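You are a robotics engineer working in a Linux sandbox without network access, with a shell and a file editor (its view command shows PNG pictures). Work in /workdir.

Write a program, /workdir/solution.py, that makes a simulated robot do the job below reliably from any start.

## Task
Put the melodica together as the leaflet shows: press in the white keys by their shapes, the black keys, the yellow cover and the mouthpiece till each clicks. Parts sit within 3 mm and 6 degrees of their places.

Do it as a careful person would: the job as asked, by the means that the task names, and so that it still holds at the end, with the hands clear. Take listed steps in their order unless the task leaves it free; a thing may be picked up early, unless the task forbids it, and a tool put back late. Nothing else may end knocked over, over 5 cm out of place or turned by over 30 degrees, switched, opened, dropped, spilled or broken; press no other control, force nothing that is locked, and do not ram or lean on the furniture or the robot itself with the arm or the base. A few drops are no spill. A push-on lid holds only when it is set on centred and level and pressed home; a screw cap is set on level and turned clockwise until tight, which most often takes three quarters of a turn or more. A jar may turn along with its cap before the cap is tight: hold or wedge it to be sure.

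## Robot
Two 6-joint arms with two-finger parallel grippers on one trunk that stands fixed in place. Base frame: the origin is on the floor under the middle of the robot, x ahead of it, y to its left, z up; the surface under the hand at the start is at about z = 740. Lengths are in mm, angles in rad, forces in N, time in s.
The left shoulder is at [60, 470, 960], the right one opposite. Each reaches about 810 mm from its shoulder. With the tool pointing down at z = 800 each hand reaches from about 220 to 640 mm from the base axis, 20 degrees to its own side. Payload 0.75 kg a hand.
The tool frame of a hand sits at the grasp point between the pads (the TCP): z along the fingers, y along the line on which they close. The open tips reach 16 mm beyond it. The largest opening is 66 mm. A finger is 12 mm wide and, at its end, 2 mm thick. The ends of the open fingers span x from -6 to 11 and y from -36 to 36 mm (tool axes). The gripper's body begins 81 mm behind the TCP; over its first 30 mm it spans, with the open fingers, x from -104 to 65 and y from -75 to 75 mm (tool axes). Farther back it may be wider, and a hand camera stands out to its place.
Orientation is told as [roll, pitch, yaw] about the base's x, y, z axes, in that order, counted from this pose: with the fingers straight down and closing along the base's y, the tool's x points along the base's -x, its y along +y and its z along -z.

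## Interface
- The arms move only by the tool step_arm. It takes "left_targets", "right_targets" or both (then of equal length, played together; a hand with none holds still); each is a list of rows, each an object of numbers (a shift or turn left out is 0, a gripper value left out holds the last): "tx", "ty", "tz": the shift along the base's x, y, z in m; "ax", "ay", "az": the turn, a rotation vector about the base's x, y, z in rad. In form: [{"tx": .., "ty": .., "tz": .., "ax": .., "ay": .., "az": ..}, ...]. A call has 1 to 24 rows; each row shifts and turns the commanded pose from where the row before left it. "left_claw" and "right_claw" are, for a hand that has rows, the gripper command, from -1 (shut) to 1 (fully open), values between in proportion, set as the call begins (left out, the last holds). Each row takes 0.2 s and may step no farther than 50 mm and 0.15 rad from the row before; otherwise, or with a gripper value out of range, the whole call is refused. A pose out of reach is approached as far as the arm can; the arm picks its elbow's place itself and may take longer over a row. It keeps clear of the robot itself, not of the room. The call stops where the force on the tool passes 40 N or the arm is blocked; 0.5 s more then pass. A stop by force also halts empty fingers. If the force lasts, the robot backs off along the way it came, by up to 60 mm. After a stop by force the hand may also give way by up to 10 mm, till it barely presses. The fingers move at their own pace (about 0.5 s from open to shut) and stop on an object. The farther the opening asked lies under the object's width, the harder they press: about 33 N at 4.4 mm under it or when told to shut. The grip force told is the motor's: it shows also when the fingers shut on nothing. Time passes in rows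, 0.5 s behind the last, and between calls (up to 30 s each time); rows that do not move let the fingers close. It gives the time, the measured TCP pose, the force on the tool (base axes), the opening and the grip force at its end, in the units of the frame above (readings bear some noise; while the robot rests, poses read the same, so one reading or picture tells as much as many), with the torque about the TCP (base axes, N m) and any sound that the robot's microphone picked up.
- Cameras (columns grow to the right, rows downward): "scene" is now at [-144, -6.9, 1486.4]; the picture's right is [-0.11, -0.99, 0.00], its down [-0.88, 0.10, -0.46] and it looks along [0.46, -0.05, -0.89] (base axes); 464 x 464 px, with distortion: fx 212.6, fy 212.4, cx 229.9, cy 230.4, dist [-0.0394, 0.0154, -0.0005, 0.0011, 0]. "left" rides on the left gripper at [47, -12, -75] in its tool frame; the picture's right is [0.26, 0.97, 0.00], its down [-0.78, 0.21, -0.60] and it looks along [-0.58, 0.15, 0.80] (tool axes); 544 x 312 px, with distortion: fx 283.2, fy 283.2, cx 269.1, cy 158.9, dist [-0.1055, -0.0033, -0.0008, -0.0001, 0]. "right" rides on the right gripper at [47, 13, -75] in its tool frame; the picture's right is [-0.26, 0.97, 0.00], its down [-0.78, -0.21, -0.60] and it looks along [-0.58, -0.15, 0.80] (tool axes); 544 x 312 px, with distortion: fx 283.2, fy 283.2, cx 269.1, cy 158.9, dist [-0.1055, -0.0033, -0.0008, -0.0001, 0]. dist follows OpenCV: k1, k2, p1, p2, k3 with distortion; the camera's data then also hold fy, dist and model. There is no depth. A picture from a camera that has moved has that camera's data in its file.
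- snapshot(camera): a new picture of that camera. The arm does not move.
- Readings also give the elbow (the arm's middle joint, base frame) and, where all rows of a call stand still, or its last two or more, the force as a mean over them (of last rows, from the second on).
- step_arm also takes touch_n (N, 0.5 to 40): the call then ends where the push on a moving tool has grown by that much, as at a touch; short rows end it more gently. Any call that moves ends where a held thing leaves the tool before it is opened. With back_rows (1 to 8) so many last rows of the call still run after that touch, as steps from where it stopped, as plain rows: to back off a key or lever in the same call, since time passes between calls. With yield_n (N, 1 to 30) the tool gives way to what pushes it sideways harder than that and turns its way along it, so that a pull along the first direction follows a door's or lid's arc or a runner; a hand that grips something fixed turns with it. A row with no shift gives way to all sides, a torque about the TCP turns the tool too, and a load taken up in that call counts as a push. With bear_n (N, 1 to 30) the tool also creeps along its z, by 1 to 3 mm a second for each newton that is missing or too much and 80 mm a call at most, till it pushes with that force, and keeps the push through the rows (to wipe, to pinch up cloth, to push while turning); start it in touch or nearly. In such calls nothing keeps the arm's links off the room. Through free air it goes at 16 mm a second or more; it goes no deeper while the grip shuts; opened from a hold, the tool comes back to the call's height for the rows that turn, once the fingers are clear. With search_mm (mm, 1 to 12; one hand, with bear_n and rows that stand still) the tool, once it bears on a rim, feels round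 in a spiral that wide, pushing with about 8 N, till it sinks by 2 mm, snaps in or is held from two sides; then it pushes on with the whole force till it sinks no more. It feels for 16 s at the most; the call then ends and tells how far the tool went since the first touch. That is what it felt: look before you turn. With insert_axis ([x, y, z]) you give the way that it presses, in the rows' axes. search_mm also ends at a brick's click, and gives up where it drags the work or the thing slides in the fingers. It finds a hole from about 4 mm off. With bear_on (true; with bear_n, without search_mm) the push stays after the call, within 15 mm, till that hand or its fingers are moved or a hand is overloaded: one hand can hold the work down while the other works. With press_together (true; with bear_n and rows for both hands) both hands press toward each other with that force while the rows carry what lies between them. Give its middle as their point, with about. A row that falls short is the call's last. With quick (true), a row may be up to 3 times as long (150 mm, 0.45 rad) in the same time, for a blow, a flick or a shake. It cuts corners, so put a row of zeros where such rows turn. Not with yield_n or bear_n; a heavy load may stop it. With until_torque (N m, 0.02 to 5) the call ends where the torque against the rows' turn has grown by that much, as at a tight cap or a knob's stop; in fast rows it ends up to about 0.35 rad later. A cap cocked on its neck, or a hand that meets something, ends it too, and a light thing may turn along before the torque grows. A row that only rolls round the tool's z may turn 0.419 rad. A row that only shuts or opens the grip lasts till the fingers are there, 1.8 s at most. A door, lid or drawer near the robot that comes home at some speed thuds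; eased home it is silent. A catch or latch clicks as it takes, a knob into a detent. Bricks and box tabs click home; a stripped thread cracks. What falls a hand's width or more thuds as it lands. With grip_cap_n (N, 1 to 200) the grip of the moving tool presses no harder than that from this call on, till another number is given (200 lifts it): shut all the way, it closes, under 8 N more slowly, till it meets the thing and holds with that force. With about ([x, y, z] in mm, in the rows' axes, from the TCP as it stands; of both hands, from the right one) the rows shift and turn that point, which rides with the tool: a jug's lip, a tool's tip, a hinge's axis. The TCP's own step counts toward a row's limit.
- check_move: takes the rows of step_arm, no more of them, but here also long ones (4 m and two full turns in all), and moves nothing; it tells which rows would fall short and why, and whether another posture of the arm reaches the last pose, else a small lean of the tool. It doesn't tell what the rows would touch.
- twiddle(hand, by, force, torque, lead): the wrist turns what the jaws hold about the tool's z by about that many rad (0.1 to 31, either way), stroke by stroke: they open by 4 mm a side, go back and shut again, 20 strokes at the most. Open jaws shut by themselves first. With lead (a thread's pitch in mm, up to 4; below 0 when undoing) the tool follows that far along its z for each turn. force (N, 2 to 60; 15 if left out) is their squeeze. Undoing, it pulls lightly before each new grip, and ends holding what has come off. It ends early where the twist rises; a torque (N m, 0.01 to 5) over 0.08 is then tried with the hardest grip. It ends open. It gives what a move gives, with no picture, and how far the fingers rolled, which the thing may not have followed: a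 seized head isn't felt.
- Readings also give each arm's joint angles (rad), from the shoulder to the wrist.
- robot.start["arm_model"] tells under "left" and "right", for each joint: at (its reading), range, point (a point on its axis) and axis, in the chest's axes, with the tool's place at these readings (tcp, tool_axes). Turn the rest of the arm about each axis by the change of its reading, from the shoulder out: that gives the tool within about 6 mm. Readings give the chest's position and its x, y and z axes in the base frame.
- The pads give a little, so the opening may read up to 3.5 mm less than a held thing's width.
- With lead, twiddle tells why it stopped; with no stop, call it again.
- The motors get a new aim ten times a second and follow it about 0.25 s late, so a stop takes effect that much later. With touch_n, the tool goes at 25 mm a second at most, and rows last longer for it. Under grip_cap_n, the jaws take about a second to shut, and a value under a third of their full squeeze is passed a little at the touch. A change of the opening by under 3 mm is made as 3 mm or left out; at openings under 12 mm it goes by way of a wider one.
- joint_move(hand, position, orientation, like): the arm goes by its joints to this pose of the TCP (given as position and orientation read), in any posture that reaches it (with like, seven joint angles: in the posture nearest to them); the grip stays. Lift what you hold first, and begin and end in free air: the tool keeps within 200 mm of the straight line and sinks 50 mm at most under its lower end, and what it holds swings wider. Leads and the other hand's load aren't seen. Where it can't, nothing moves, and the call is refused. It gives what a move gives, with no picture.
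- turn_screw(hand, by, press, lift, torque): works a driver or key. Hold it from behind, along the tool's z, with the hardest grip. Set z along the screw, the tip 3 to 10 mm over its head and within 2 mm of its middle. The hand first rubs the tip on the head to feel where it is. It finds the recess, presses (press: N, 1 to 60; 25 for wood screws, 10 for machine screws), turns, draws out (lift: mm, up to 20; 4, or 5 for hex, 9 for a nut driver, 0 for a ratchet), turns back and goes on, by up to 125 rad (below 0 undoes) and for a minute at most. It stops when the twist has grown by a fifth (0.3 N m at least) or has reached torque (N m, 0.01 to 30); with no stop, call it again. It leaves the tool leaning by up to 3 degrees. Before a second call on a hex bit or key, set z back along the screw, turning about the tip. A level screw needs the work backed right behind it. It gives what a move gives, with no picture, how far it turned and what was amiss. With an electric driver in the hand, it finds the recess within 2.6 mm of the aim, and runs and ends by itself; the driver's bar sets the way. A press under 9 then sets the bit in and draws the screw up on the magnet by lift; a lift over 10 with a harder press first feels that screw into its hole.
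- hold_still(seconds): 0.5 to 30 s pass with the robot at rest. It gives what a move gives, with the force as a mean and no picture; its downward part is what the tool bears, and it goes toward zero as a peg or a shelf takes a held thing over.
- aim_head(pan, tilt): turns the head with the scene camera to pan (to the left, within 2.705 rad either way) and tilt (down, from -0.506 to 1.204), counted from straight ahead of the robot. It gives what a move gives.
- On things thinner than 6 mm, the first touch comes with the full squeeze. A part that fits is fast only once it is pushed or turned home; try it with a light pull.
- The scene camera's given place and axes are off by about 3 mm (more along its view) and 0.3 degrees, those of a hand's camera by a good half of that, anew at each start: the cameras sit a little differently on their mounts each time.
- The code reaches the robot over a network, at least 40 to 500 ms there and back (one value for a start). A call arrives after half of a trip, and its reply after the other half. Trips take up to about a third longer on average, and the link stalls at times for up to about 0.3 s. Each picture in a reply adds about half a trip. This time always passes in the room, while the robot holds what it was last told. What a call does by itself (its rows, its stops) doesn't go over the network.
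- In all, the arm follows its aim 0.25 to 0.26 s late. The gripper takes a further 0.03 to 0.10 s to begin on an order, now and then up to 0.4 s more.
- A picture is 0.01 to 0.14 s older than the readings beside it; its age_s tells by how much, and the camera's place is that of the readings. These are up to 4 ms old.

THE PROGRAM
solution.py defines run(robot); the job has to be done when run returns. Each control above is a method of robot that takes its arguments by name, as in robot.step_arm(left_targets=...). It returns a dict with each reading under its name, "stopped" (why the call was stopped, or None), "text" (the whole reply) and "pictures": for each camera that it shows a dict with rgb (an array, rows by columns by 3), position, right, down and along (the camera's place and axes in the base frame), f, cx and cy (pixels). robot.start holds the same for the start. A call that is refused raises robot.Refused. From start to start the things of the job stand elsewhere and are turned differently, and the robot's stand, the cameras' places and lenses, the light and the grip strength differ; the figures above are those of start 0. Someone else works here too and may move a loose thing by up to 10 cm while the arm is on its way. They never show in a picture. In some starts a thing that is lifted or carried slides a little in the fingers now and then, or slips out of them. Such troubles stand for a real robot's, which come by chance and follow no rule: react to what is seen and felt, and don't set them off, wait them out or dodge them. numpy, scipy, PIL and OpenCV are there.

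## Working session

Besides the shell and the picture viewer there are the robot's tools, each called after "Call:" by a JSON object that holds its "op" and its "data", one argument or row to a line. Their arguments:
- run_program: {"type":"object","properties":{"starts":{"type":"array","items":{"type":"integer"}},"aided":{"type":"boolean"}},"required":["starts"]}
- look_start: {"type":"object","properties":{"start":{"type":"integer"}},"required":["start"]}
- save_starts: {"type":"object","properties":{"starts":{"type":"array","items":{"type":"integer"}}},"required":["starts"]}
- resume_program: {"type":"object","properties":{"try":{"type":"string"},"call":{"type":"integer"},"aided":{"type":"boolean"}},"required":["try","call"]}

Start 0 reads:
time_s: 0.0
left_position: [332.1, 119.7, 1036.5]
left_orientation: [0.014, 0.012, -0.004]
left_ft_force: [0.1, 0.0, -0.4]
left_wrist_torque: [-0.03, -0.06, 0.0]
left_width: 65.9
left_finger_force: 0.0
left_joint angles: [0.911, 0.307, 0.0, 1.236, 0.002, 1.616, 0.906]
left_elbow: [150.0, 354.0, 1227.7]
right_position: [264.1, -116.2, 1073.4]
right_orientation: [-0.014, 0.007, 0.004]
right_ft_force: [0.8, 0.0, -1.0]
right_wrist_torque: [0.01, 0.02, -0.02]
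right_width: 65.9
right_finger_force: 0.1
right_joint angles: [1.047, 0.183, 0.0, 1.292, 0.0, 1.684, 1.044]
right_elbow: [117.3, -372.2, 1243.9]
chest position: [0.1, 0.0, 960.0]
chest axes: [[1.0, 0.0, 0.0], [0.0, 1.0, 0.0], [0.0, 0.0, 1.0]]
head pan, tilt: [-0.11, 1.094]
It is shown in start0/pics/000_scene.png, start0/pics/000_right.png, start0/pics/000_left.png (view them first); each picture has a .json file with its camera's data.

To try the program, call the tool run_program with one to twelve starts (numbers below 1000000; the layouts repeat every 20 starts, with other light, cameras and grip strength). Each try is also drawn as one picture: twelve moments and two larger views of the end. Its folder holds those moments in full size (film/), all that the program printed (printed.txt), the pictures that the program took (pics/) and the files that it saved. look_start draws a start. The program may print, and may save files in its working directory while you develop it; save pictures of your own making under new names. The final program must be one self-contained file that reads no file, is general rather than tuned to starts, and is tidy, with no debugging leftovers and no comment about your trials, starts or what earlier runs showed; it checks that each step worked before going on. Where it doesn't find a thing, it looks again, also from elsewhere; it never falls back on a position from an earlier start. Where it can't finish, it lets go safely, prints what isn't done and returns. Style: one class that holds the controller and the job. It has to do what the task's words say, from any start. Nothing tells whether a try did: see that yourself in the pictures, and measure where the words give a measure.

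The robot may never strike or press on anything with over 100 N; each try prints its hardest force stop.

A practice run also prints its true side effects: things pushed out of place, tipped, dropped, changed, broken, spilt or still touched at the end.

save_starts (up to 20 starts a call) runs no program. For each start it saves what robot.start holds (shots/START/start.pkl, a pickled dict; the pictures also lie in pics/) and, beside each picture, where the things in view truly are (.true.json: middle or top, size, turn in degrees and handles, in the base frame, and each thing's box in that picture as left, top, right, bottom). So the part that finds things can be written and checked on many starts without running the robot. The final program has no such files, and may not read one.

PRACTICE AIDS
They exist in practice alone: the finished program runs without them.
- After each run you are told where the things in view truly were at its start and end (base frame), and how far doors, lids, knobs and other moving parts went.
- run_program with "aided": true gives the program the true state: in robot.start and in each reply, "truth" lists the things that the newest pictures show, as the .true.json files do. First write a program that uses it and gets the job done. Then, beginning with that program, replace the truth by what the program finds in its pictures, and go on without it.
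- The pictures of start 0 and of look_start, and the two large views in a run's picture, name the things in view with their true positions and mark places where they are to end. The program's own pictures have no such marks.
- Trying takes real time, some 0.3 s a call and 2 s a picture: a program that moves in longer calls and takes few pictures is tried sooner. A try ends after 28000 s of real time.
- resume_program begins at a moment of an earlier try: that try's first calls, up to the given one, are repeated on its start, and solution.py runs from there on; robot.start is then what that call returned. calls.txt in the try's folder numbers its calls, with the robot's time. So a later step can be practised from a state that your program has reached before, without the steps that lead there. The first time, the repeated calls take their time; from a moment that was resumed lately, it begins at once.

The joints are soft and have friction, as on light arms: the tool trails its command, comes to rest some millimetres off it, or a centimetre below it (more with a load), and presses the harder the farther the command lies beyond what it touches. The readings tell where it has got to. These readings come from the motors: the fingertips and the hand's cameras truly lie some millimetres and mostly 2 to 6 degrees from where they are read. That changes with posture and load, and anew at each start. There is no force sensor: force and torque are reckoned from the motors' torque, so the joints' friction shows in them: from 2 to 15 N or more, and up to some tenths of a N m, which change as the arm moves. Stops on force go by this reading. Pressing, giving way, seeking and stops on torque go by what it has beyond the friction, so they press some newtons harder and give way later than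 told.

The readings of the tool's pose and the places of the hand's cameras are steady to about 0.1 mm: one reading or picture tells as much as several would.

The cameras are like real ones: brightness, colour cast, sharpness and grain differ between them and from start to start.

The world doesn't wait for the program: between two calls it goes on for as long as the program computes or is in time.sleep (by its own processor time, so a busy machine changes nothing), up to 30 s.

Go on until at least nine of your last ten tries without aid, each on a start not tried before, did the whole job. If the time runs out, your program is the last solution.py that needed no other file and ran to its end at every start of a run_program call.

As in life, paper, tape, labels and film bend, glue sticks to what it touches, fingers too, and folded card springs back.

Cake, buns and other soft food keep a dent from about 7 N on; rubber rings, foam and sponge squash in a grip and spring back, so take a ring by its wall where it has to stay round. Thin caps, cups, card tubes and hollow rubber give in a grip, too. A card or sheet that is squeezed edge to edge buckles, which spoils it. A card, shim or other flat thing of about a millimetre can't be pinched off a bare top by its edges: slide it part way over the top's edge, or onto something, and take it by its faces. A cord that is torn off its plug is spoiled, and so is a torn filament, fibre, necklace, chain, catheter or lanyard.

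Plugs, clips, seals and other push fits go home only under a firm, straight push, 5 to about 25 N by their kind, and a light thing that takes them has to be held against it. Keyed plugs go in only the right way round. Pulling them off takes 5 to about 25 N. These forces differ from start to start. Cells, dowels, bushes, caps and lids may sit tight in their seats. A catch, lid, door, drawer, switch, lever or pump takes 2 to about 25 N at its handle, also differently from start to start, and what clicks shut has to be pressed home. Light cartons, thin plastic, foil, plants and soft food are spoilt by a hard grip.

```bash
cd /workdir; ls -laR . | head -50; cat start0/pics/*.json; nproc; free -g; python3 -c "import cv2, scipy, numpy; print(cv2.__version__, scipy.__version__, numpy.__version__)"
```

```text
.:
total 16
drwxr-xr-x  4 agent agent 4096 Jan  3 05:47 .
drwxr-xr-x 22 root  root  4096 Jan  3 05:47 ..
drwxr-xr-x  2 agent agent 4096 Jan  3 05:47 pics
drwxr-xr-x  3 agent agent 4096 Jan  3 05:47 start0

./pics:
total 8
drwxr-xr-x 2 agent agent 4096 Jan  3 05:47 .
drwxr-xr-x 4 agent agent 4096 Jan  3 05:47 ..

./start0:
total 12
drwxr-xr-x 3 agent agent 4096 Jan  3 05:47 .
drwxr-xr-x 4 agent agent 4096 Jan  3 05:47 ..
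drwxr-xr-x 2 agent agent 4096 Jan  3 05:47 pics

./start0/pics:
total 820
drwxr-xr-x 2 agent agent   4096 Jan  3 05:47 .
drwxr-xr-x 3 agent agent   4096 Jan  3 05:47 ..
-rw-r--r-- 1 agent agent    274 Jan  1  1970 000_left.json
-rw-r--r-- 1 agent agent 226516 Jan  1  1970 000_left.png
-rw-r--r-- 1 agent agent    280 Jan  1  1970 000_right.json
-rw-r--r-- 1 agent agent 248155 Jan  1  1970 000_right.png
-rw-r--r-- 1 agent agent    275 Jan  1  1970 000_scene.json
-rw-r--r-- 1 agent agent 338918 Jan  1  1970 000_scene.png
{"position": [286.7, 106.5, 1111.9], "right": [-0.2502, 0.9681, 0.018], "down": [0.7842, 0.1916, 0.5903], "along": [0.568, 0.1617, -0.807], "f": 283.2, "cx": 269.1, "cy": 158.9, "fy": 283.2, "dist": [-0.1055, -0.0033, -0.0008, -0.0001, 0], "model": "radial", "age_s": 0.043}{"position": [217.6, -101.7, 1149.5], "right": [0.2549, 0.9668, -0.0137], "down": [0.7806, -0.1975, 0.5931], "along": [0.5707, -0.1619, -0.8051], "f": 283.2, "cx": 269.1, "cy": 158.9, "fy": 283.2, "dist": [-0.1055, -0.0033, -0.0008, -0.0001, 0], "model": "radial", "age_s": 0.036}{"position": [-144.0, -6.9, 1486.4], "right": [-0.1097, -0.994, 0.0], "down": [-0.8836, 0.0975, -0.4581], "along": [0.4553, -0.0503, -0.8889], "f": 212.6, "cx": 229.9, "cy": 230.4, "fy": 212.4, "dist": [-0.0394, 0.0154, -0.0005, 0.0011, 0], "model": "radial", "age_s": 0.051}2
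               total        used        free      shared  buff/cache   available
Mem:               3           0           3           0           0           3
Swap:              0           0           0
4.12.0 1.16.1 2.3.5
```

View /workdir/start0/pics/000_scene.png

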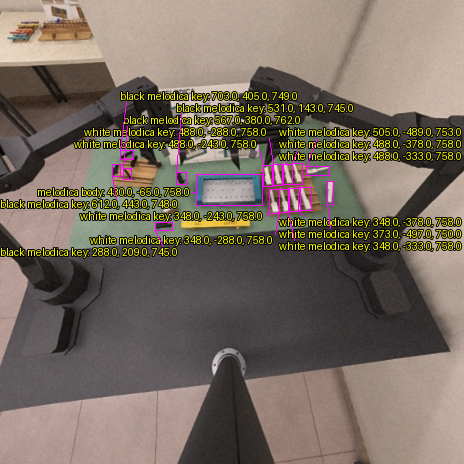

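View /workdir/start0/pics/000_right.png

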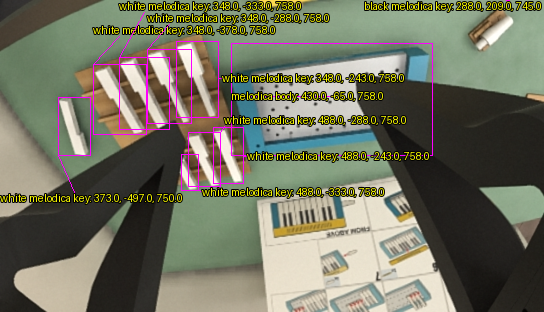

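View /workdir/start0/pics/000_left.png

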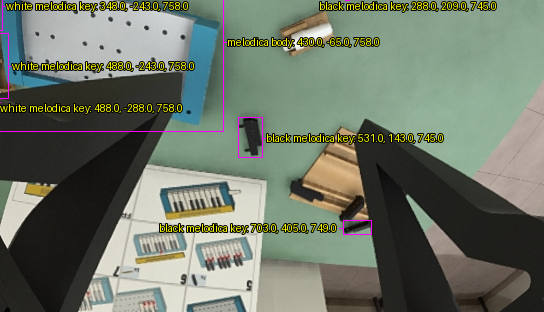

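Call:
{"op": "save_starts", "data": {
  "starts": [0,1,2,3,4,5,6,7,8,9,10,11,12,13,14,15,16,17,18,19]
}}

```text
shots/0: start.pkl, pics/000_scene.true.json, pics/000_right.true.json, pics/000_left.true.json
shots/1: start.pkl, pics/000_scene.true.json, pics/000_right.true.json, pics/000_left.true.json
shots/2: start.pkl, pics/000_scene.true.json, pics/000_right.true.json, pics/000_left.true.json
shots/3: start.pkl, pics/000_scene.true.json, pics/000_right.true.json, pics/000_left.true.json
shots/4: start.pkl, pics/000_scene.true.json, pics/000_right.true.json, pics/000_left.true.json
shots/5: start.pkl, pics/000_scene.true.json, pics/000_right.true.json, pics/000_left.true.json
shots/6: start.pkl, pics/000_scene.true.json, pics/000_right.true.json, pics/000_left.true.json
shots/7: start.pkl, pics/000_scene.true.json, pics/000_right.true.json, pics/000_left.true.json
shots/8: start.pkl, pics/000_scene.true.json, pics/000_right.true.json, pics/000_left.true.json
shots/9: start.pkl, pics/000_scene.true.json, pics/000_right.true.json, pics/000_left.true.json
shots/10: start.pkl, pics/000_scene.true.json, pics/000_right.true.json, pics/000_left.true.json
shots/11: start.pkl, pics/000_scene.true.json, pics/000_right.true.json, pics/000_left.true.json
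shots/12: start.pkl, pics/000_scene.true.json, pics/000_right.true.json, pics/000_left.true.json
shots/13: start.pkl, pics/000_scene.true.json, pics/000_right.true.json, pics/000_left.true.json
shots/14: start.pkl, pics/000_scene.true.json, pics/000_right.true.json, pics/000_left.true.json
shots/15: start.pkl, pics/000_scene.true.json, pics/000_right.true.json, pics/000_left.true.json
shots/16: start.pkl, pics/000_scene.true.json, pics/000_right.true.json, pics/000_left.true.json
shots/17: start.pkl, pics/000_scene.true.json, pics/000_right.true.json, pics/000_left.true.json
shots/18: start.pkl, pics/000_scene.true.json, pics/000_right.true.json, pics/000_left.true.json
shots/19: start.pkl, pics/000_scene.true.json, pics/000_right.true.json, pics/000_left.true.json
```

Call:
{"op": "look_start", "data": {
  "start": 1
}}

```text
time_s: 0.0
left_position: [385.1, 159.4, 980.6]
left_orientation: [0.012, 0.012, -0.005]
left_ft_force: [0.5, -0.5, 0.4]
left_wrist_torque: [0.06, 0.02, -0.01]
left_width: 66.0
left_finger_force: 0.0
left_joint angles: [0.763, 0.34, 0.0, 1.374, 0.0, 1.447, 0.757]
left_elbow: [173.1, 362.1, 1223.0]
right_position: [316.9, -156.0, 1075.7]
right_orientation: [-0.012, 0.009, 0.003]
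right_ft_force: [0.2, 0.0, 0.0]
right_wrist_torque: [0.06, 0.0, 0.0]
right_width: 66.0
right_finger_force: 0.1
right_joint angles: [0.887, 0.173, 0.0, 1.297, 0.0, 1.688, 0.881]
right_elbow: [130.0, -385.0, 1245.0]
chest position: [-0.1, -0.1, 960.0]
chest axes: [[1.0, 0.0, 0.0], [0.0, 1.0, 0.0], [0.0, 0.0, 1.0]]
head pan, tilt: [0.016, 1.101]
pictures: runs/002_start1/pics/000_scene.png, runs/002_start1/pics/000_right.png, runs/002_start1/pics/000_left.png
```

```bash
cd /workdir; ls -R shots/0; python3 -c "
import json,pickle
for c in ['scene','left','right']:
    d=json.load(open('shots/0/pics/000_%s.true.json'%c))
    print(c,type(d))
    if isinstance(d,dict):
        for k,v in d.items():
            if isinstance(v,list):
                for x in v: print(k,x)
            else: print(k,v)
    else:
        for x in d: print(x)
s=pickle.load(open('shots/0/start.pkl','rb'))
for k,v in s.items():
    if k!='pictures': print(k,':',v)
for k,v in s['pictures'].items():
    print(k,{a:(b if a!='rgb' else b.shape) for a,b in v.items()})
"
```

```text
shots/0:
pics
start.pkl

shots/0/pics:
000_left.json
000_left.png
000_left.true.json
000_right.json
000_right.png
000_right.true.json
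000_scene.json
000_scene.png
000_scene.true.json
scene <class 'dict'>
time_s 0.0
things {'name': 'melodica body', 'centre': [430.0, -65.0, 758.0], 'size': [270.0, 133.0, 37.0], 'yaw': -94.0, 'tilt': 0, 'foot_top_z': [740.0, 776.0], 'box': [196, 174, 262, 205]}
things {'name': 'white melodica key', 'centre': [348.0, -378.0, 758.0], 'size': [20.0, 112.0, 21.0], 'yaw': -90.0, 'tilt': 0, 'foot_top_z': [748.0, 769.0], 'box': [298, 187, 311, 210]}
things {'name': 'white melodica key', 'centre': [348.0, -243.0, 758.0], 'size': [20.0, 112.0, 21.0], 'yaw': -90.0, 'tilt': 0, 'foot_top_z': [748.0, 769.0], 'box': [269, 189, 279, 213]}
things {'name': 'white melodica key', 'centre': [488.0, -333.0, 758.0], 'size': [20.0, 112.0, 21.0], 'yaw': -90.0, 'tilt': 0, 'foot_top_z': [748.0, 769.0], 'box': [283, 164, 292, 184]}
things {'name': 'white melodica key', 'centre': [373.0, -497.0, 750.0], 'size': [20.0, 112.0, 21.0], 'yaw': 67.0, 'tilt': 0, 'foot_top_z': [740.0, 761.0], 'box': [327, 181, 333, 204]}
things {'name': 'white melodica key', 'centre': [348.0, -288.0, 758.0], 'size': [20.0, 112.0, 21.0], 'yaw': -90.0, 'tilt': 0, 'foot_top_z': [748.0, 769.0], 'box': [279, 189, 289, 212]}
things {'name': 'white melodica key', 'centre': [488.0, -378.0, 758.0], 'size': [20.0, 112.0, 21.0], 'yaw': -90.0, 'tilt': 0, 'foot_top_z': [748.0, 769.0], 'box': [292, 163, 302, 184]}
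things {'name': 'white melodica key', 'centre': [488.0, -243.0, 758.0], 'size': [20.0, 112.0, 21.0], 'yaw': -90.0, 'tilt': 0, 'foot_top_z': [748.0, 769.0], 'box': [263, 165, 272, 186]}
things {'name': 'white melodica key', 'centre': [348.0, -333.0, 758.0], 'size': [20.0, 112.0, 21.0], 'yaw': -90.0, 'tilt': 0, 'foot_top_z': [748.0, 769.0], 'box': [288, 188, 300, 211]}
things {'name': 'white melodica key', 'centre': [505.0, -489.0, 753.0], 'size': [20.0, 112.0, 21.0], 'yaw': 12.0, 'tilt': 177, 'foot_top_z': [740.0, 767.0], 'box': [306, 166, 329, 175]}
things {'name': 'white melodica key', 'centre': [488.0, -288.0, 758.0], 'size': [20.0, 112.0, 21.0], 'yaw': -90.0, 'tilt': 0, 'foot_top_z': [748.0, 769.0], 'box': [273, 164, 282, 185]}
things {'name': 'black melodica key', 'centre': [612.0, 443.0, 748.0], 'size': [10.0, 66.0, 30.0], 'yaw': 76.0, 'tilt': 99, 'foot_top_z': [739.0, 757.0], 'box': [112, 164, 120, 176]}
things {'name': 'black melodica key', 'centre': [567.0, 380.0, 762.0], 'size': [10.0, 66.0, 30.0], 'yaw': -58.0, 'tilt': 8, 'foot_top_z': [744.0, 781.0], 'box': [123, 168, 131, 179]}
things {'name': 'black melodica key', 'centre': [288.0, 209.0, 745.0], 'size': [10.0, 66.0, 30.0], 'yaw': 2.0, 'tilt': 90, 'foot_top_z': [740.0, 750.0], 'box': [155, 222, 172, 230]}
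things {'name': 'black melodica key', 'centre': [531.0, 143.0, 745.0], 'size': [10.0, 66.0, 30.0], 'yaw': 113.0, 'tilt': 90, 'foot_top_z': [740.0, 750.0], 'box': [176, 172, 186, 184]}
things {'name': 'black melodica key', 'centre': [703.0, 405.0, 749.0], 'size': [10.0, 66.0, 30.0], 'yaw': 40.0, 'tilt': 107, 'foot_top_z': [740.0, 758.0], 'box': [120, 150, 133, 159]}
left <class 'dict'>
time_s 0.0
things {'name': 'melodica body', 'centre': [430.0, -65.0, 758.0], 'size': [270.0, 133.0, 37.0], 'yaw': -94.0, 'tilt': 0, 'foot_top_z': [740.0, 776.0], 'box': [-23, -51, 223, 131]}
things {'name': 'white melodica key', 'centre': [348.0, -378.0, 758.0], 'size': [20.0, 112.0, 21.0], 'yaw': -90.0, 'tilt': 0, 'foot_top_z': [748.0, 769.0]}
things {'name': 'white melodica key', 'centre': [348.0, -243.0, 758.0], 'size': [20.0, 112.0, 21.0], 'yaw': -90.0, 'tilt': 0, 'foot_top_z': [748.0, 769.0], 'box': [-25, -15, 2, 30]}
things {'name': 'white melodica key', 'centre': [488.0, -333.0, 758.0], 'size': [20.0, 112.0, 21.0], 'yaw': -90.0, 'tilt': 0, 'foot_top_z': [748.0, 769.0]}
things {'name': 'white melodica key', 'centre': [373.0, -497.0, 750.0], 'size': [20.0, 112.0, 21.0], 'yaw': 67.0, 'tilt': 0, 'foot_top_z': [740.0, 761.0]}
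things {'name': 'white melodica key', 'centre': [348.0, -288.0, 758.0], 'size': [20.0, 112.0, 21.0], 'yaw': -90.0, 'tilt': 0, 'foot_top_z': [748.0, 769.0]}
things {'name': 'white melodica key', 'centre': [488.0, -378.0, 758.0], 'size': [20.0, 112.0, 21.0], 'yaw': -90.0, 'tilt': 0, 'foot_top_z': [748.0, 769.0]}
things {'name': 'white melodica key', 'centre': [488.0, -243.0, 758.0], 'size': [20.0, 112.0, 21.0], 'yaw': -90.0, 'tilt': 0, 'foot_top_z': [748.0, 769.0], 'box': [-29, 33, 8, 98]}
things {'name': 'white melodica key', 'centre': [348.0, -333.0, 758.0], 'size': [20.0, 112.0, 21.0], 'yaw': -90.0, 'tilt': 0, 'foot_top_z': [748.0, 769.0]}
things {'name': 'white melodica key', 'centre': [505.0, -489.0, 753.0], 'size': [20.0, 112.0, 21.0], 'yaw': 12.0, 'tilt': 177, 'foot_top_z': [740.0, 767.0]}
things {'name': 'white melodica key', 'centre': [488.0, -288.0, 758.0], 'size': [20.0, 112.0, 21.0], 'yaw': -90.0, 'tilt': 0, 'foot_top_z': [748.0, 769.0], 'box': [-40, 31, -9, 98]}
things {'name': 'black melodica key', 'centre': [612.0, 443.0, 748.0], 'size': [10.0, 66.0, 30.0], 'yaw': 76.0, 'tilt': 99, 'foot_top_z': [739.0, 757.0]}
things {'name': 'black melodica key', 'centre': [567.0, 380.0, 762.0], 'size': [10.0, 66.0, 30.0], 'yaw': -58.0, 'tilt': 8, 'foot_top_z': [744.0, 781.0]}
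things {'name': 'black melodica key', 'centre': [288.0, 209.0, 745.0], 'size': [10.0, 66.0, 30.0], 'yaw': 2.0, 'tilt': 90, 'foot_top_z': [740.0, 750.0], 'box': [319, -45, 379, -3]}
things {'name': 'black melodica key', 'centre': [531.0, 143.0, 745.0], 'size': [10.0, 66.0, 30.0], 'yaw': 113.0, 'tilt': 90, 'foot_top_z': [740.0, 750.0], 'box': [238, 117, 262, 157]}
things {'name': 'black melodica key', 'centre': [703.0, 405.0, 749.0], 'size': [10.0, 66.0, 30.0], 'yaw': 40.0, 'tilt': 107, 'foot_top_z': [740.0, 758.0], 'box': [343, 220, 371, 234]}
right <class 'dict'>
time_s 0.0
things {'name': 'melodica body', 'centre': [430.0, -65.0, 758.0], 'size': [270.0, 133.0, 37.0], 'yaw': -94.0, 'tilt': 0, 'foot_top_z': [740.0, 776.0], 'box': [231, 43, 432, 155]}
things {'name': 'white melodica key', 'centre': [348.0, -378.0, 758.0], 'size': [20.0, 112.0, 21.0], 'yaw': -90.0, 'tilt': 0, 'foot_top_z': [748.0, 769.0], 'box': [93, 64, 146, 134]}
things {'name': 'white melodica key', 'centre': [348.0, -243.0, 758.0], 'size': [20.0, 112.0, 21.0], 'yaw': -90.0, 'tilt': 0, 'foot_top_z': [748.0, 769.0], 'box': [176, 41, 218, 117]}
things {'name': 'white melodica key', 'centre': [488.0, -333.0, 758.0], 'size': [20.0, 112.0, 21.0], 'yaw': -90.0, 'tilt': 0, 'foot_top_z': [748.0, 769.0], 'box': [181, 154, 198, 190]}
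things {'name': 'white melodica key', 'centre': [373.0, -497.0, 750.0], 'size': [20.0, 112.0, 21.0], 'yaw': 67.0, 'tilt': 0, 'foot_top_z': [740.0, 761.0], 'box': [58, 97, 90, 155]}
things {'name': 'white melodica key', 'centre': [348.0, -288.0, 758.0], 'size': [20.0, 112.0, 21.0], 'yaw': -90.0, 'tilt': 0, 'foot_top_z': [748.0, 769.0], 'box': [147, 49, 191, 123]}
things {'name': 'white melodica key', 'centre': [488.0, -378.0, 758.0], 'size': [20.0, 112.0, 21.0], 'yaw': -90.0, 'tilt': 0, 'foot_top_z': [748.0, 769.0]}
things {'name': 'white melodica key', 'centre': [488.0, -243.0, 758.0], 'size': [20.0, 112.0, 21.0], 'yaw': -90.0, 'tilt': 0, 'foot_top_z': [748.0, 769.0], 'box': [213, 127, 243, 183]}
things {'name': 'white melodica key', 'centre': [348.0, -333.0, 758.0], 'size': [20.0, 112.0, 21.0], 'yaw': -90.0, 'tilt': 0, 'foot_top_z': [748.0, 769.0], 'box': [119, 57, 169, 129]}
things {'name': 'white melodica key', 'centre': [505.0, -489.0, 753.0], 'size': [20.0, 112.0, 21.0], 'yaw': 12.0, 'tilt': 177, 'foot_top_z': [740.0, 767.0]}
things {'name': 'white melodica key', 'centre': [488.0, -288.0, 758.0], 'size': [20.0, 112.0, 21.0], 'yaw': -90.0, 'tilt': 0, 'foot_top_z': [748.0, 769.0], 'box': [188, 132, 220, 186]}
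things {'name': 'black melodica key', 'centre': [612.0, 443.0, 748.0], 'size': [10.0, 66.0, 30.0], 'yaw': 76.0, 'tilt': 99, 'foot_top_z': [739.0, 757.0]}
things {'name': 'black melodica key', 'centre': [567.0, 380.0, 762.0], 'size': [10.0, 66.0, 30.0], 'yaw': -58.0, 'tilt': 8, 'foot_top_z': [744.0, 781.0]}
things {'name': 'black melodica key', 'centre': [288.0, 209.0, 745.0], 'size': [10.0, 66.0, 30.0], 'yaw': 2.0, 'tilt': 90, 'foot_top_z': [740.0, 750.0], 'box': [486, -36, 533, -3]}
things {'name': 'black melodica key', 'centre': [531.0, 143.0, 745.0], 'size': [10.0, 66.0, 30.0], 'yaw': 113.0, 'tilt': 90, 'foot_top_z': [740.0, 750.0]}
things {'name': 'black melodica key', 'centre': [703.0, 405.0, 749.0], 'size': [10.0, 66.0, 30.0], 'yaw': 40.0, 'tilt': 107, 'foot_top_z': [740.0, 758.0]}
stopped : None
text : time_s: 0.0
left_position: [332.1, 119.7, 1036.5]
left_orientation: [0.014, 0.012, -0.004]
left_ft_force: [0.1, 0.0, -0.4]
left_wrist_torque: [-0.03, -0.06, 0.0]
left_width: 65.9
left_finger_force: 0.0
left_joint angles: [0.911, 0.307, 0.0, 1.236, 0.002, 1.616, 0.906]
left_elbow: [150.0, 354.0, 1227.7]
right_position: [264.1, -116.2, 1073.4]
right_orientation: [-0.014, 0.007, 0.004]
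right_ft_force: [0.8, 0.0, -1.0]
right_wrist_torque: [0.01, 0.02, -0.02]
right_width: 65.9
right_finger_force: 0.1
right_joint angles: [1.047, 0.183, 0.0, 1.292, 0.0, 1.684, 1.044]
right_elbow: [117.3, -372.2, 1243.9]
chest position: [0.1, 0.0, 960.0]
chest axes: [[1.0, 0.0, 0.0], [0.0, 1.0, 0.0], [0.0, 0.0, 1.0]]
head pan, tilt: [-0.11, 1.094]
time_s : 0.0
left_position : [332.1, 119.7, 1036.5]
left_orientation : [0.014, 0.012, -0.004]
left_ft_force : [0.1, 0.0, -0.4]
left_wrist_torque : [-0.03, -0.06, 0.0]
left_width : 65.9
left_finger_force : 0.0
left_joint angles : [0.911, 0.307, 0.0, 1.236, 0.002, 1.616, 0.906]
left_elbow : [150.0, 354.0, 1227.7]
right_position : [264.1, -116.2, 1073.4]
right_orientation : [-0.014, 0.007, 0.004]
right_ft_force : [0.8, 0.0, -1.0]
right_wrist_torque : [0.01, 0.02, -0.02]
right_width : 65.9
right_finger_force : 0.1
right_joint angles : [1.047, 0.183, 0.0, 1.292, 0.0, 1.684, 1.044]
right_elbow : [117.3, -372.2, 1243.9]
chest position : [0.1, 0.0, 960.0]
chest axes : [[1.0, 0.0, 0.0], [0.0, 1.0, 0.0], [0.0, 0.0, 1.0]]
head pan, tilt : [-0.11, 1.094]
arm_model : {'left': {'at': [0.91019, 0.30683, 0.0, 1.23622, 0.00157, 1.6167, 0.90548], 'range': [[-3.05433, 3.05433], [-1.81514, 1.22173], [0.0, 0.0], [0.03491, 3.10669], [-3.05433, 3.05433], [-1.8326, 2.19911], [-3.05433, 3.05433]], 'point': [[60.0, 470.0, -48.0], [60.0, 470.0, 0.0], [60.0, 470.0, 0.0], [150.4, 353.6, 268.0], [273.1, 195.8, 273.6], [334.4, 116.8, 276.3], [333.1, 118.2, 171.6]], 'axis': [[0.0, 0.0, -1.0], [0.7896, 0.6136, 0.0], [0.0, 0.0, 0.0], [0.7896, 0.6136, 0.0], [-0.6133, 0.7893, -0.0278], [0.7897, 0.6135, -0.0015], [0.0123, -0.0134, 0.9998]], 'slides': [False, False, False, False, False, False, False], 'tcp': [332.0, 119.5, 76.6], 'tool_axes': [[-0.9999, 0.0039, 0.0115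], [0.0041, 0.9999, 0.0133], [-0.0115, 0.0134, -0.9998]]}, 'right': {'at': [1.0479, 0.18309, 0.0, 1.29102, -0.00035, 1.68372, 1.04371], 'range': [[-3.05433, 3.05433], [-1.81514, 1.22173], [0.0, 0.0], [0.03491, 3.10669], [-3.05433, 3.05433], [-1.8326, 2.19911], [-3.05433, 3.05433]], 'point': [[60.0, -470.0, -48.1], [60.0, -470.0, 0.0], [60.0, -470.0, 0.0], [116.5, -372.0, 284.2], [215.9, -199.5, 303.5], [265.6, -113.3, 313.1], [264.8, -114.8, 208.4]], 'axis': [[0.0, 0.0, 1.0], [-0.8664, 0.4994, 0.0], [0.0, 0.0, 0.0], [-0.8664, 0.4994, 0.0], [0.4971, 0.8623, 0.0966], [-0.8664, 0.4994, -0.0003], [-0.0078, -0.0142, -0.9999]], 'slides': [False, False, False, False, False, False, False], 'tcp': [264.1, -116.1, 113.4], 'tool_axes': [[-1.0, -0.0034, 0.0071], [-0.0035, 0.9999, -0.0141], [-0.007, -0.0142, -0.9999]]}}
scene {'position': array([-144. ,   -6.9, 1486.4]), 'right': array([-0.1097, -0.994 ,  0.    ]), 'down': array([-0.8836,  0.0975, -0.4581]), 'along': array([ 0.4553, -0.0503, -0.8889]), 'f': 212.6, 'cx': 229.9, 'cy': 230.4, 'fy': 212.4, 'dist': array([-0.0394,  0.0154, -0.0005,  0.0011,  0.    ]), 'model': 'radial', 'age_s': 0.051, 'rgb': (464, 464, 3)}
right {'position': array([ 217.6, -101.7, 1149.5]), 'right': array([ 0.2549,  0.9668, -0.0137]), 'down': array([ 0.7806, -0.1975,  0.5931]), 'along': array([ 0.5707, -0.1619, -0.8051]), 'f': 283.2, 'cx': 269.1, 'cy': 158.9, 'fy': 283.2, 'dist': array([-1.055e-01, -3.300e-03, -8.000e-04, -1.000e-04,  0.000e+00]), 'model': 'radial', 'age_s': 0.036, 'rgb': (312, 544, 3)}
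left {'position': array([ 286.7,  106.5, 1111.9]), 'right': array([-0.2502,  0.9681,  0.018 ]), 'down': array([0.7842, 0.1916, 0.5903]), 'along': array([ 0.568 ,  0.1617, -0.807 ]), 'f': 283.2, 'cx': 269.1, 'cy': 158.9, 'fy': 283.2, 'dist': array([-1.055e-01, -3.300e-03, -8.000e-04, -1.000e-04,  0.000e+00]), 'model': 'radial', 'age_s': 0.043, 'rgb': (312, 544, 3)}
```

View /workdir/runs/002_start1/pics/000_scene.png

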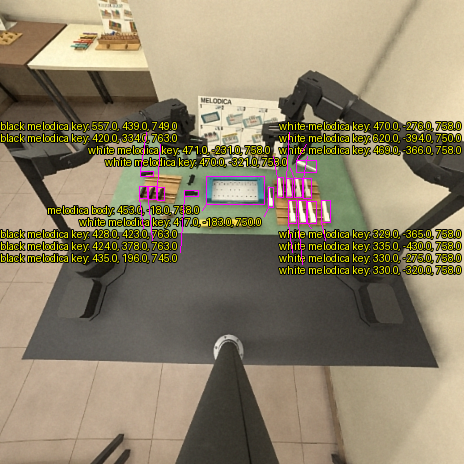

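```bash
cd /workdir; mkdir -p v; cat > mont.py <<'E'
import pickle,cv2,numpy as np
for g in range(0,20,4):
    ims=[]
    for s in range(g,g+4):
        d=pickle.load(open(f'shots/{s}/start.pkl','rb'))
        im=d['pictures']['scene']['rgb'][80:250,90:370]
        im=cv2.resize(im,None,fx=3.4,fy=3.4,interpolation=cv2.INTER_CUBIC)
        cv2.putText(im,str(s),(10,30),0,1,(255,0,0),2)
        ims.append(im)
    cv2.imwrite(f'v/m{g}.png',np.vstack([np.hstack(ims[:2]),np.hstack(ims[2:])])[:,:,::-1])
E
python3 mont.py; python3 -c "
import json
for s in range(20):
    d=json.load(open('shots/%d/pics/000_scene.true.json'%s))
    print('--',s)
    print('; '.join('%s %s y%d t%d'%(t['name'][:5],[int(x) for x in t['centre']],t['yaw'],t['tilt']) for t in d['things'] if not (t['name'][0]=='w' and t['centre'][2]==758 and t['tilt']==0)))
"
```

```text
-- 0
melod [430, -65, 758] y-94 t0; white [373, -497, 750] y67 t0; white [505, -489, 753] y12 t177; black [612, 443, 748] y76 t99; black [567, 380, 762] y-58 t8; black [288, 209, 745] y2 t90; black [531, 143, 745] y113 t90; black [703, 405, 749] y40 t107
-- 1
melod [453, -18, 758] y-90 t0; white [417, -183, 750] y-90 t0; white [620, -394, 750] y146 t0; black [428, 423, 763] y-95 t0; black [424, 378, 763] y-95 t0; black [420, 334, 763] y-95 t0; black [435, 196, 745] y5 t90; black [557, 439, 749] y84 t92
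-- 2
melod [503, -18, 758] y-90 t0; white [519, -200, 750] y92 t0; white [615, -485, 750] y81 t0; black [595, 381, 748] y147 t90; black [390, 335, 745] y-175 t90; black [582, 265, 763] y-123 t0; black [525, 242, 750] y-48 t90; black [461, 416, 745] y-58 t90
-- 3
melod [453, -18, 758] y-90 t0; white [403, -495, 750] y95 t0; black [443, 423, 750] y-175 t90; black [398, 357, 763] y-92 t0; black [396, 312, 763] y-92 t0; black [437, 190, 745] y65 t90; black [527, 420, 750] y87 t91
-- 4
melod [404, -94, 758] y81 t0; white [464, -528, 758] y99 t14; black [307, 283, 745] y33 t90; black [417, 281, 763] y-98 t0; black [369, 237, 747] y-180 t98; black [435, 108, 745] y69 t90; black [448, 341, 750] y179 t90
-- 5
melod [422, 69, 758] y96 t0; white [243, -312, 750] y0 t0; white [335, -527, 750] y75 t0; black [446, 420, 745] y-162 t90; black [285, 335, 745] y-40 t90; black [562, 302, 763] y-63 t0; black [611, 280, 750] y32 t90; black [574, 433, 750] y147 t90
-- 6
melod [460, -31, 758] y89 t0; white [289, -234, 750] y128 t0; white [317, -524, 750] y-94 t0; white [473, -210, 750] y-71 t0; white [636, -477, 750] y-53 t0; black [422, 341, 746] y86 t97; black [436, 262, 763] y-96 t0; black [431, 218, 763] y-96 t0; black [382, 171, 749] y174 t102; black [637, 388, 745] y55 t90
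-- 7
melod [503, -32, 758] y-92 t0; white [469, -587, 750] y70 t0; black [389, 338, 745] y83 t90; black [505, 254, 748] y179 t92; black [562, 209, 763] y-91 t0; black [561, 164, 763] y-91 t0; black [545, 407, 745] y-75 t90
-- 8
melod [453, -18, 758] y-90 t0; white [472, -327, 759] y101 t5; white [399, -547, 750] y92 t0; white [592, -461, 750] y-157 t0; black [396, 466, 745] y126 t90; black [364, 355, 745] y-36 t90; black [435, 295, 763] y-90 t0; black [460, 219, 747] y-90 t97; black [646, 447, 745] y-128 t90
-- 9
melod [453, -18, 758] y-90 t0; white [253, -262, 750] y-172 t0; white [372, -522, 750] y164 t0; white [512, -459, 754] y59 t6; black [399, 420, 745] y142 t90; black [457, 320, 762] y117 t6; black [468, 261, 750] y8 t90; black [475, 177, 745] y143 t90; black [588, 437, 745] y108 t90
-- 10
melod [486, -42, 758] y-105 t0; white [305, -544, 750] y111 t0; white [513, -403, 757] y91 t10; white [550, -503, 750] y-81 t0; white [511, -291, 757] y84 t10; black [437, 502, 745] y8 t90; black [366, 299, 750] y9 t90; black [387, 215, 761] y112 t14; black [417, 185, 763] y-83 t0; black [593, 493, 745] y-135 t90
-- 11
melod [414, -108, 758] y90 t0; white [240, -331, 750] y-174 t0; white [537, -427, 756] y-93 t8; white [388, -620, 750] y130 t0; white [422, -290, 750] y-91 t90; black [387, 328, 748] y178 t94; black [314, 242, 745] y98 t90; black [433, 204, 763] y-92 t0; black [407, 147, 761] y104 t15; black [525, 364, 745] y-51 t90
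-- 12
melod [466, -67, 758] y-91 t0; white [522, -357, 756] y-92 t8; white [492, -424, 759] y86 t6; white [432, -548, 750] y-139 t0; black [491, 374, 763] y-88 t0; black [492, 329, 763] y-88 t0; black [354, 275, 745] y25 t90; black [385, 169, 745] y86 t90; black [587, 377, 763] y-88 t0
-- 13
melod [497, -35, 758] y-85 t0; white [358, -528, 750] y-155 t0; white [586, -525, 750] y-111 t0; black [341, 394, 745] y-27 t90; black [464, 288, 763] y-77 t0; black [366, 264, 745] y175 t90; black [512, 233, 750] y-166 t90; black [600, 420, 745] y90 t90
-- 14
melod [403, -118, 758] y-90 t0; white [543, -415, 750] y7 t0; white [317, -614, 750] y-152 t0; black [407, 323, 763] y-85 t0; black [411, 278, 763] y-85 t0; black [302, 170, 745] y13 t90; black [380, 87, 745] y150 t90; black [471, 356, 749] y95 t94
-- 15
melod [414, 70, 758] y-96 t0; white [346, -178, 750] y-100 t90; white [476, -481, 750] y-85 t0; black [199, 276, 745] y-19 t90; black [385, 339, 763] y-90 t0; black [385, 294, 763] y-90 t0; black [385, 249, 763] y-90 t0; black [504, 444, 745] y-35 t90
-- 16
melod [493, -29, 758] y73 t0; white [496, -564, 750] y4 t0; white [591, -509, 751] y-88 t89; black [476, 426, 745] y-23 t90; black [472, 287, 763] y-92 t0; black [470, 242, 763] y-92 t0; black [469, 197, 763] y-92 t0; black [690, 245, 745] y-50 t90
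-- 17
melod [403, -18, 758] y-90 t0; white [294, -479, 754] y-93 t94; white [579, -436, 750] y-68 t0; black [278, 478, 745] y168 t90; black [401, 317, 763] y-90 t0; black [362, 281, 750] y-180 t80; black [434, 202, 750] y-90 t89; black [602, 409, 745] y64 t90
-- 18
melod [425, -47, 758] y84 t0; white [355, -517, 750] y119 t0; white [597, -405, 750] y-39 t0; black [572, 490, 745] y-96 t90; black [419, 368, 763] y112 t0; black [429, 310, 763] y-103 t0; black [462, 177, 745] y98 t90; black [660, 458, 745] y83 t90
-- 19
melod [452, 28, 758] y-70 t0; white [369, -502, 750] y-92 t0; white [454, -190, 750] y87 t0; white [614, -477, 750] y-59 t0; black [310, 425, 745] y-116 t90; black [426, 326, 763] y-89 t0; black [427, 281, 763] y-89 t0; black [428, 236, 763] y-89 t0; black [538, 374, 763] y129 t9
```

View /workdir/v/m0.png

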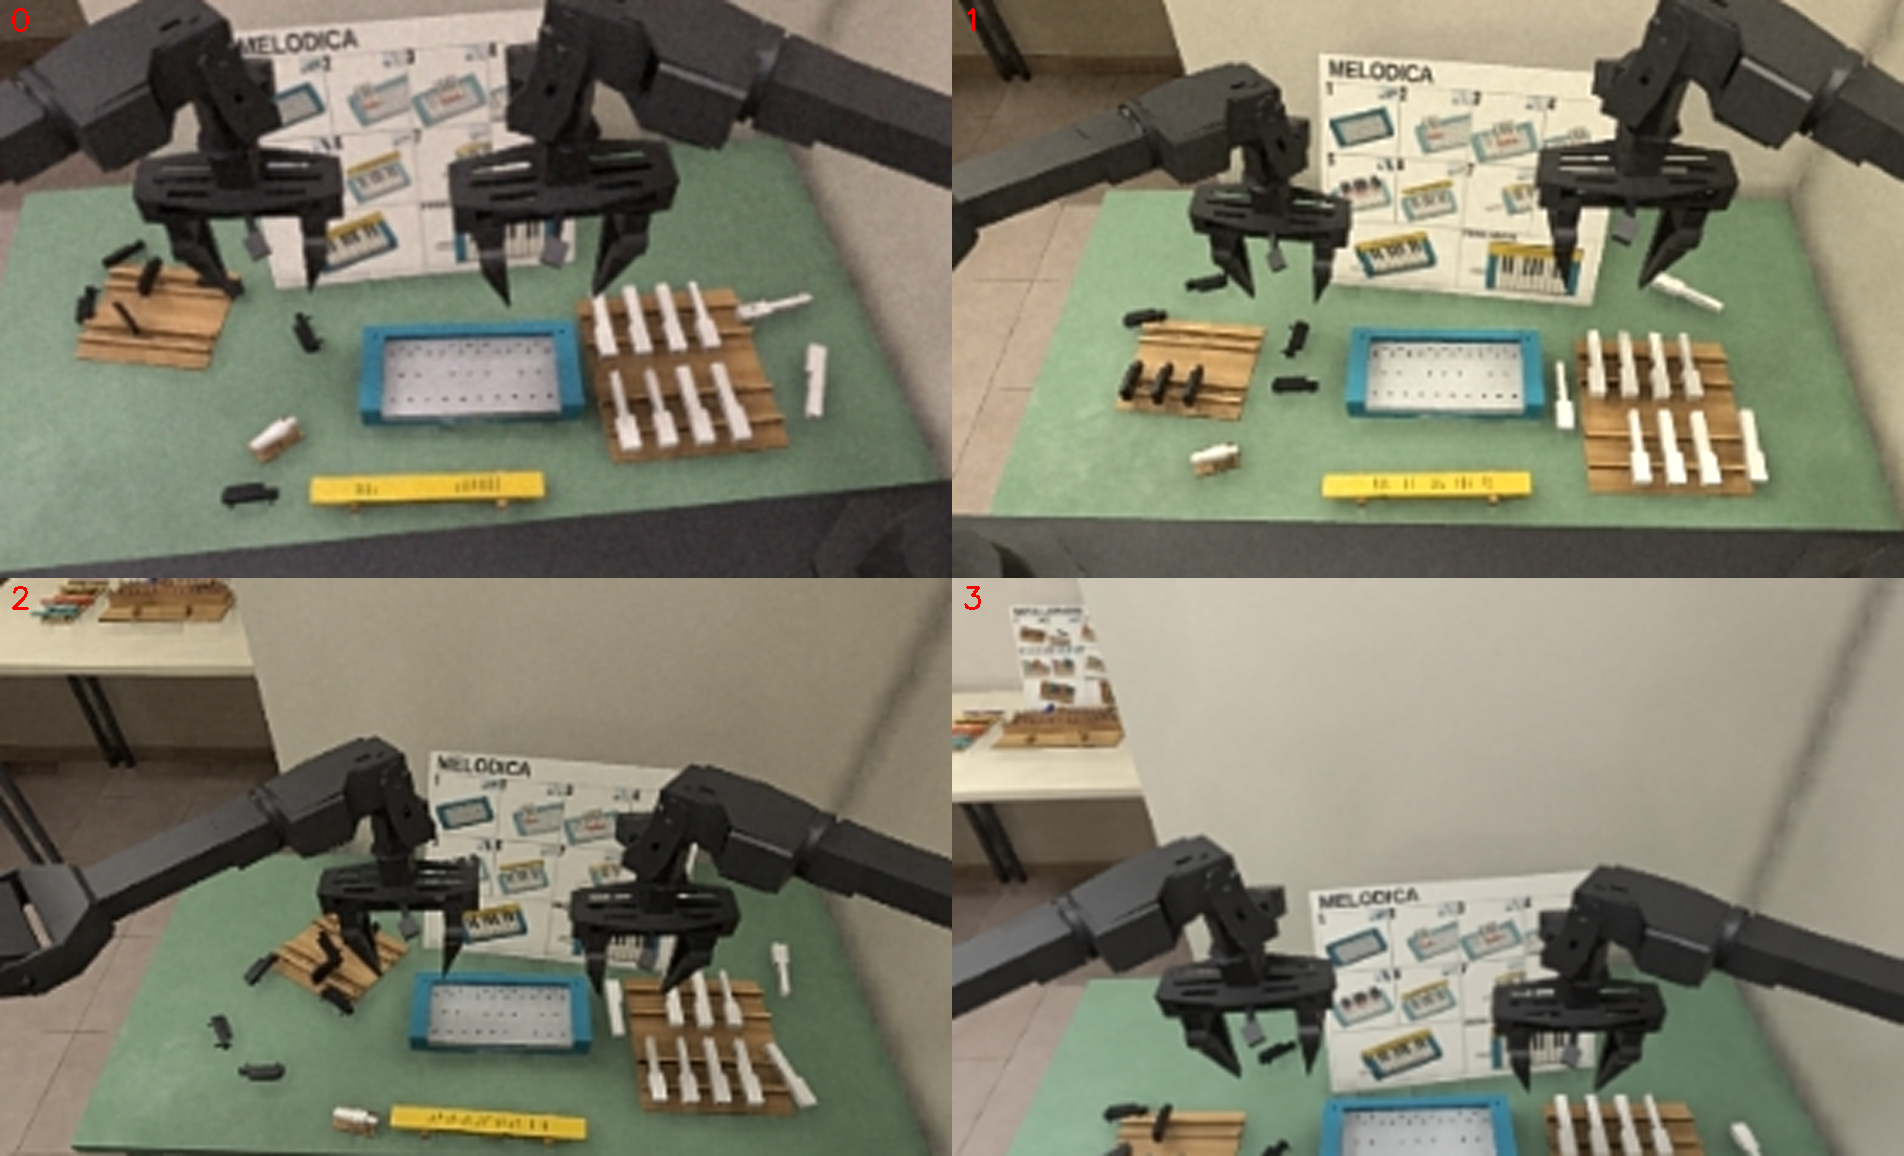

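```bash
cd /workdir; cat > util.py <<'E'
import pickle,cv2,numpy as np,json
def proj(c,P):
    P=np.asarray(P,float)
    R=np.array([c['right'],c['down'],c['along']])
    q=(P-np.asarray(c['position']))@R.T
    x=q[...,0]/q[...,2];y=q[...,1]/q[...,2]
    k1,k2,p1,p2,k3=c['dist']
    r2=x*x+y*y
    d=1+k1*r2+k2*r2*r2+k3*r2**3
    xd=x*d+2*p1*x*y+p2*(r2+2*x*x); yd=y*d+p1*(r2+2*y*y)+2*p2*x*y
    return np.stack([c['f']*xd+c['cx'],c['fy']*yd+c['cy']],-1)
def top(c,x0,x1,y0,y1,z,res):
    xs=np.arange(x1,x0,-res);ys=np.arange(y1,y0,-res)
    X,Y=np.meshgrid(xs,ys,indexing='ij')
    uv=proj(c,np.stack([X,Y,np.full_like(X,z,dtype=float)],-1)).astype(np.float32)
    return cv2.remap(c['rgb'],uv[...,0],uv[...,1],cv2.INTER_CUBIC)
E
cat > mont.py <<'E'
from util import *
for g in range(0,20,6):
    ims=[]
    for s in range(g,g+6):
        d=pickle.load(open(f'shots/{s%20}/start.pkl','rb'))
        im=top(d['pictures']['scene'],100,800,-700,600,755,1.4)
        cv2.putText(im,str(s),(10,30),0,1,(255,0,0),2)
        ims.append(im)
    cv2.imwrite(f'v/m{g}.jpg',np.vstack([np.hstack(ims[:2]),np.hstack(ims[2:4]),np.hstack(ims[4:])])[:,:,::-1])
E
python3 mont.py
```

```text
(no output)
```

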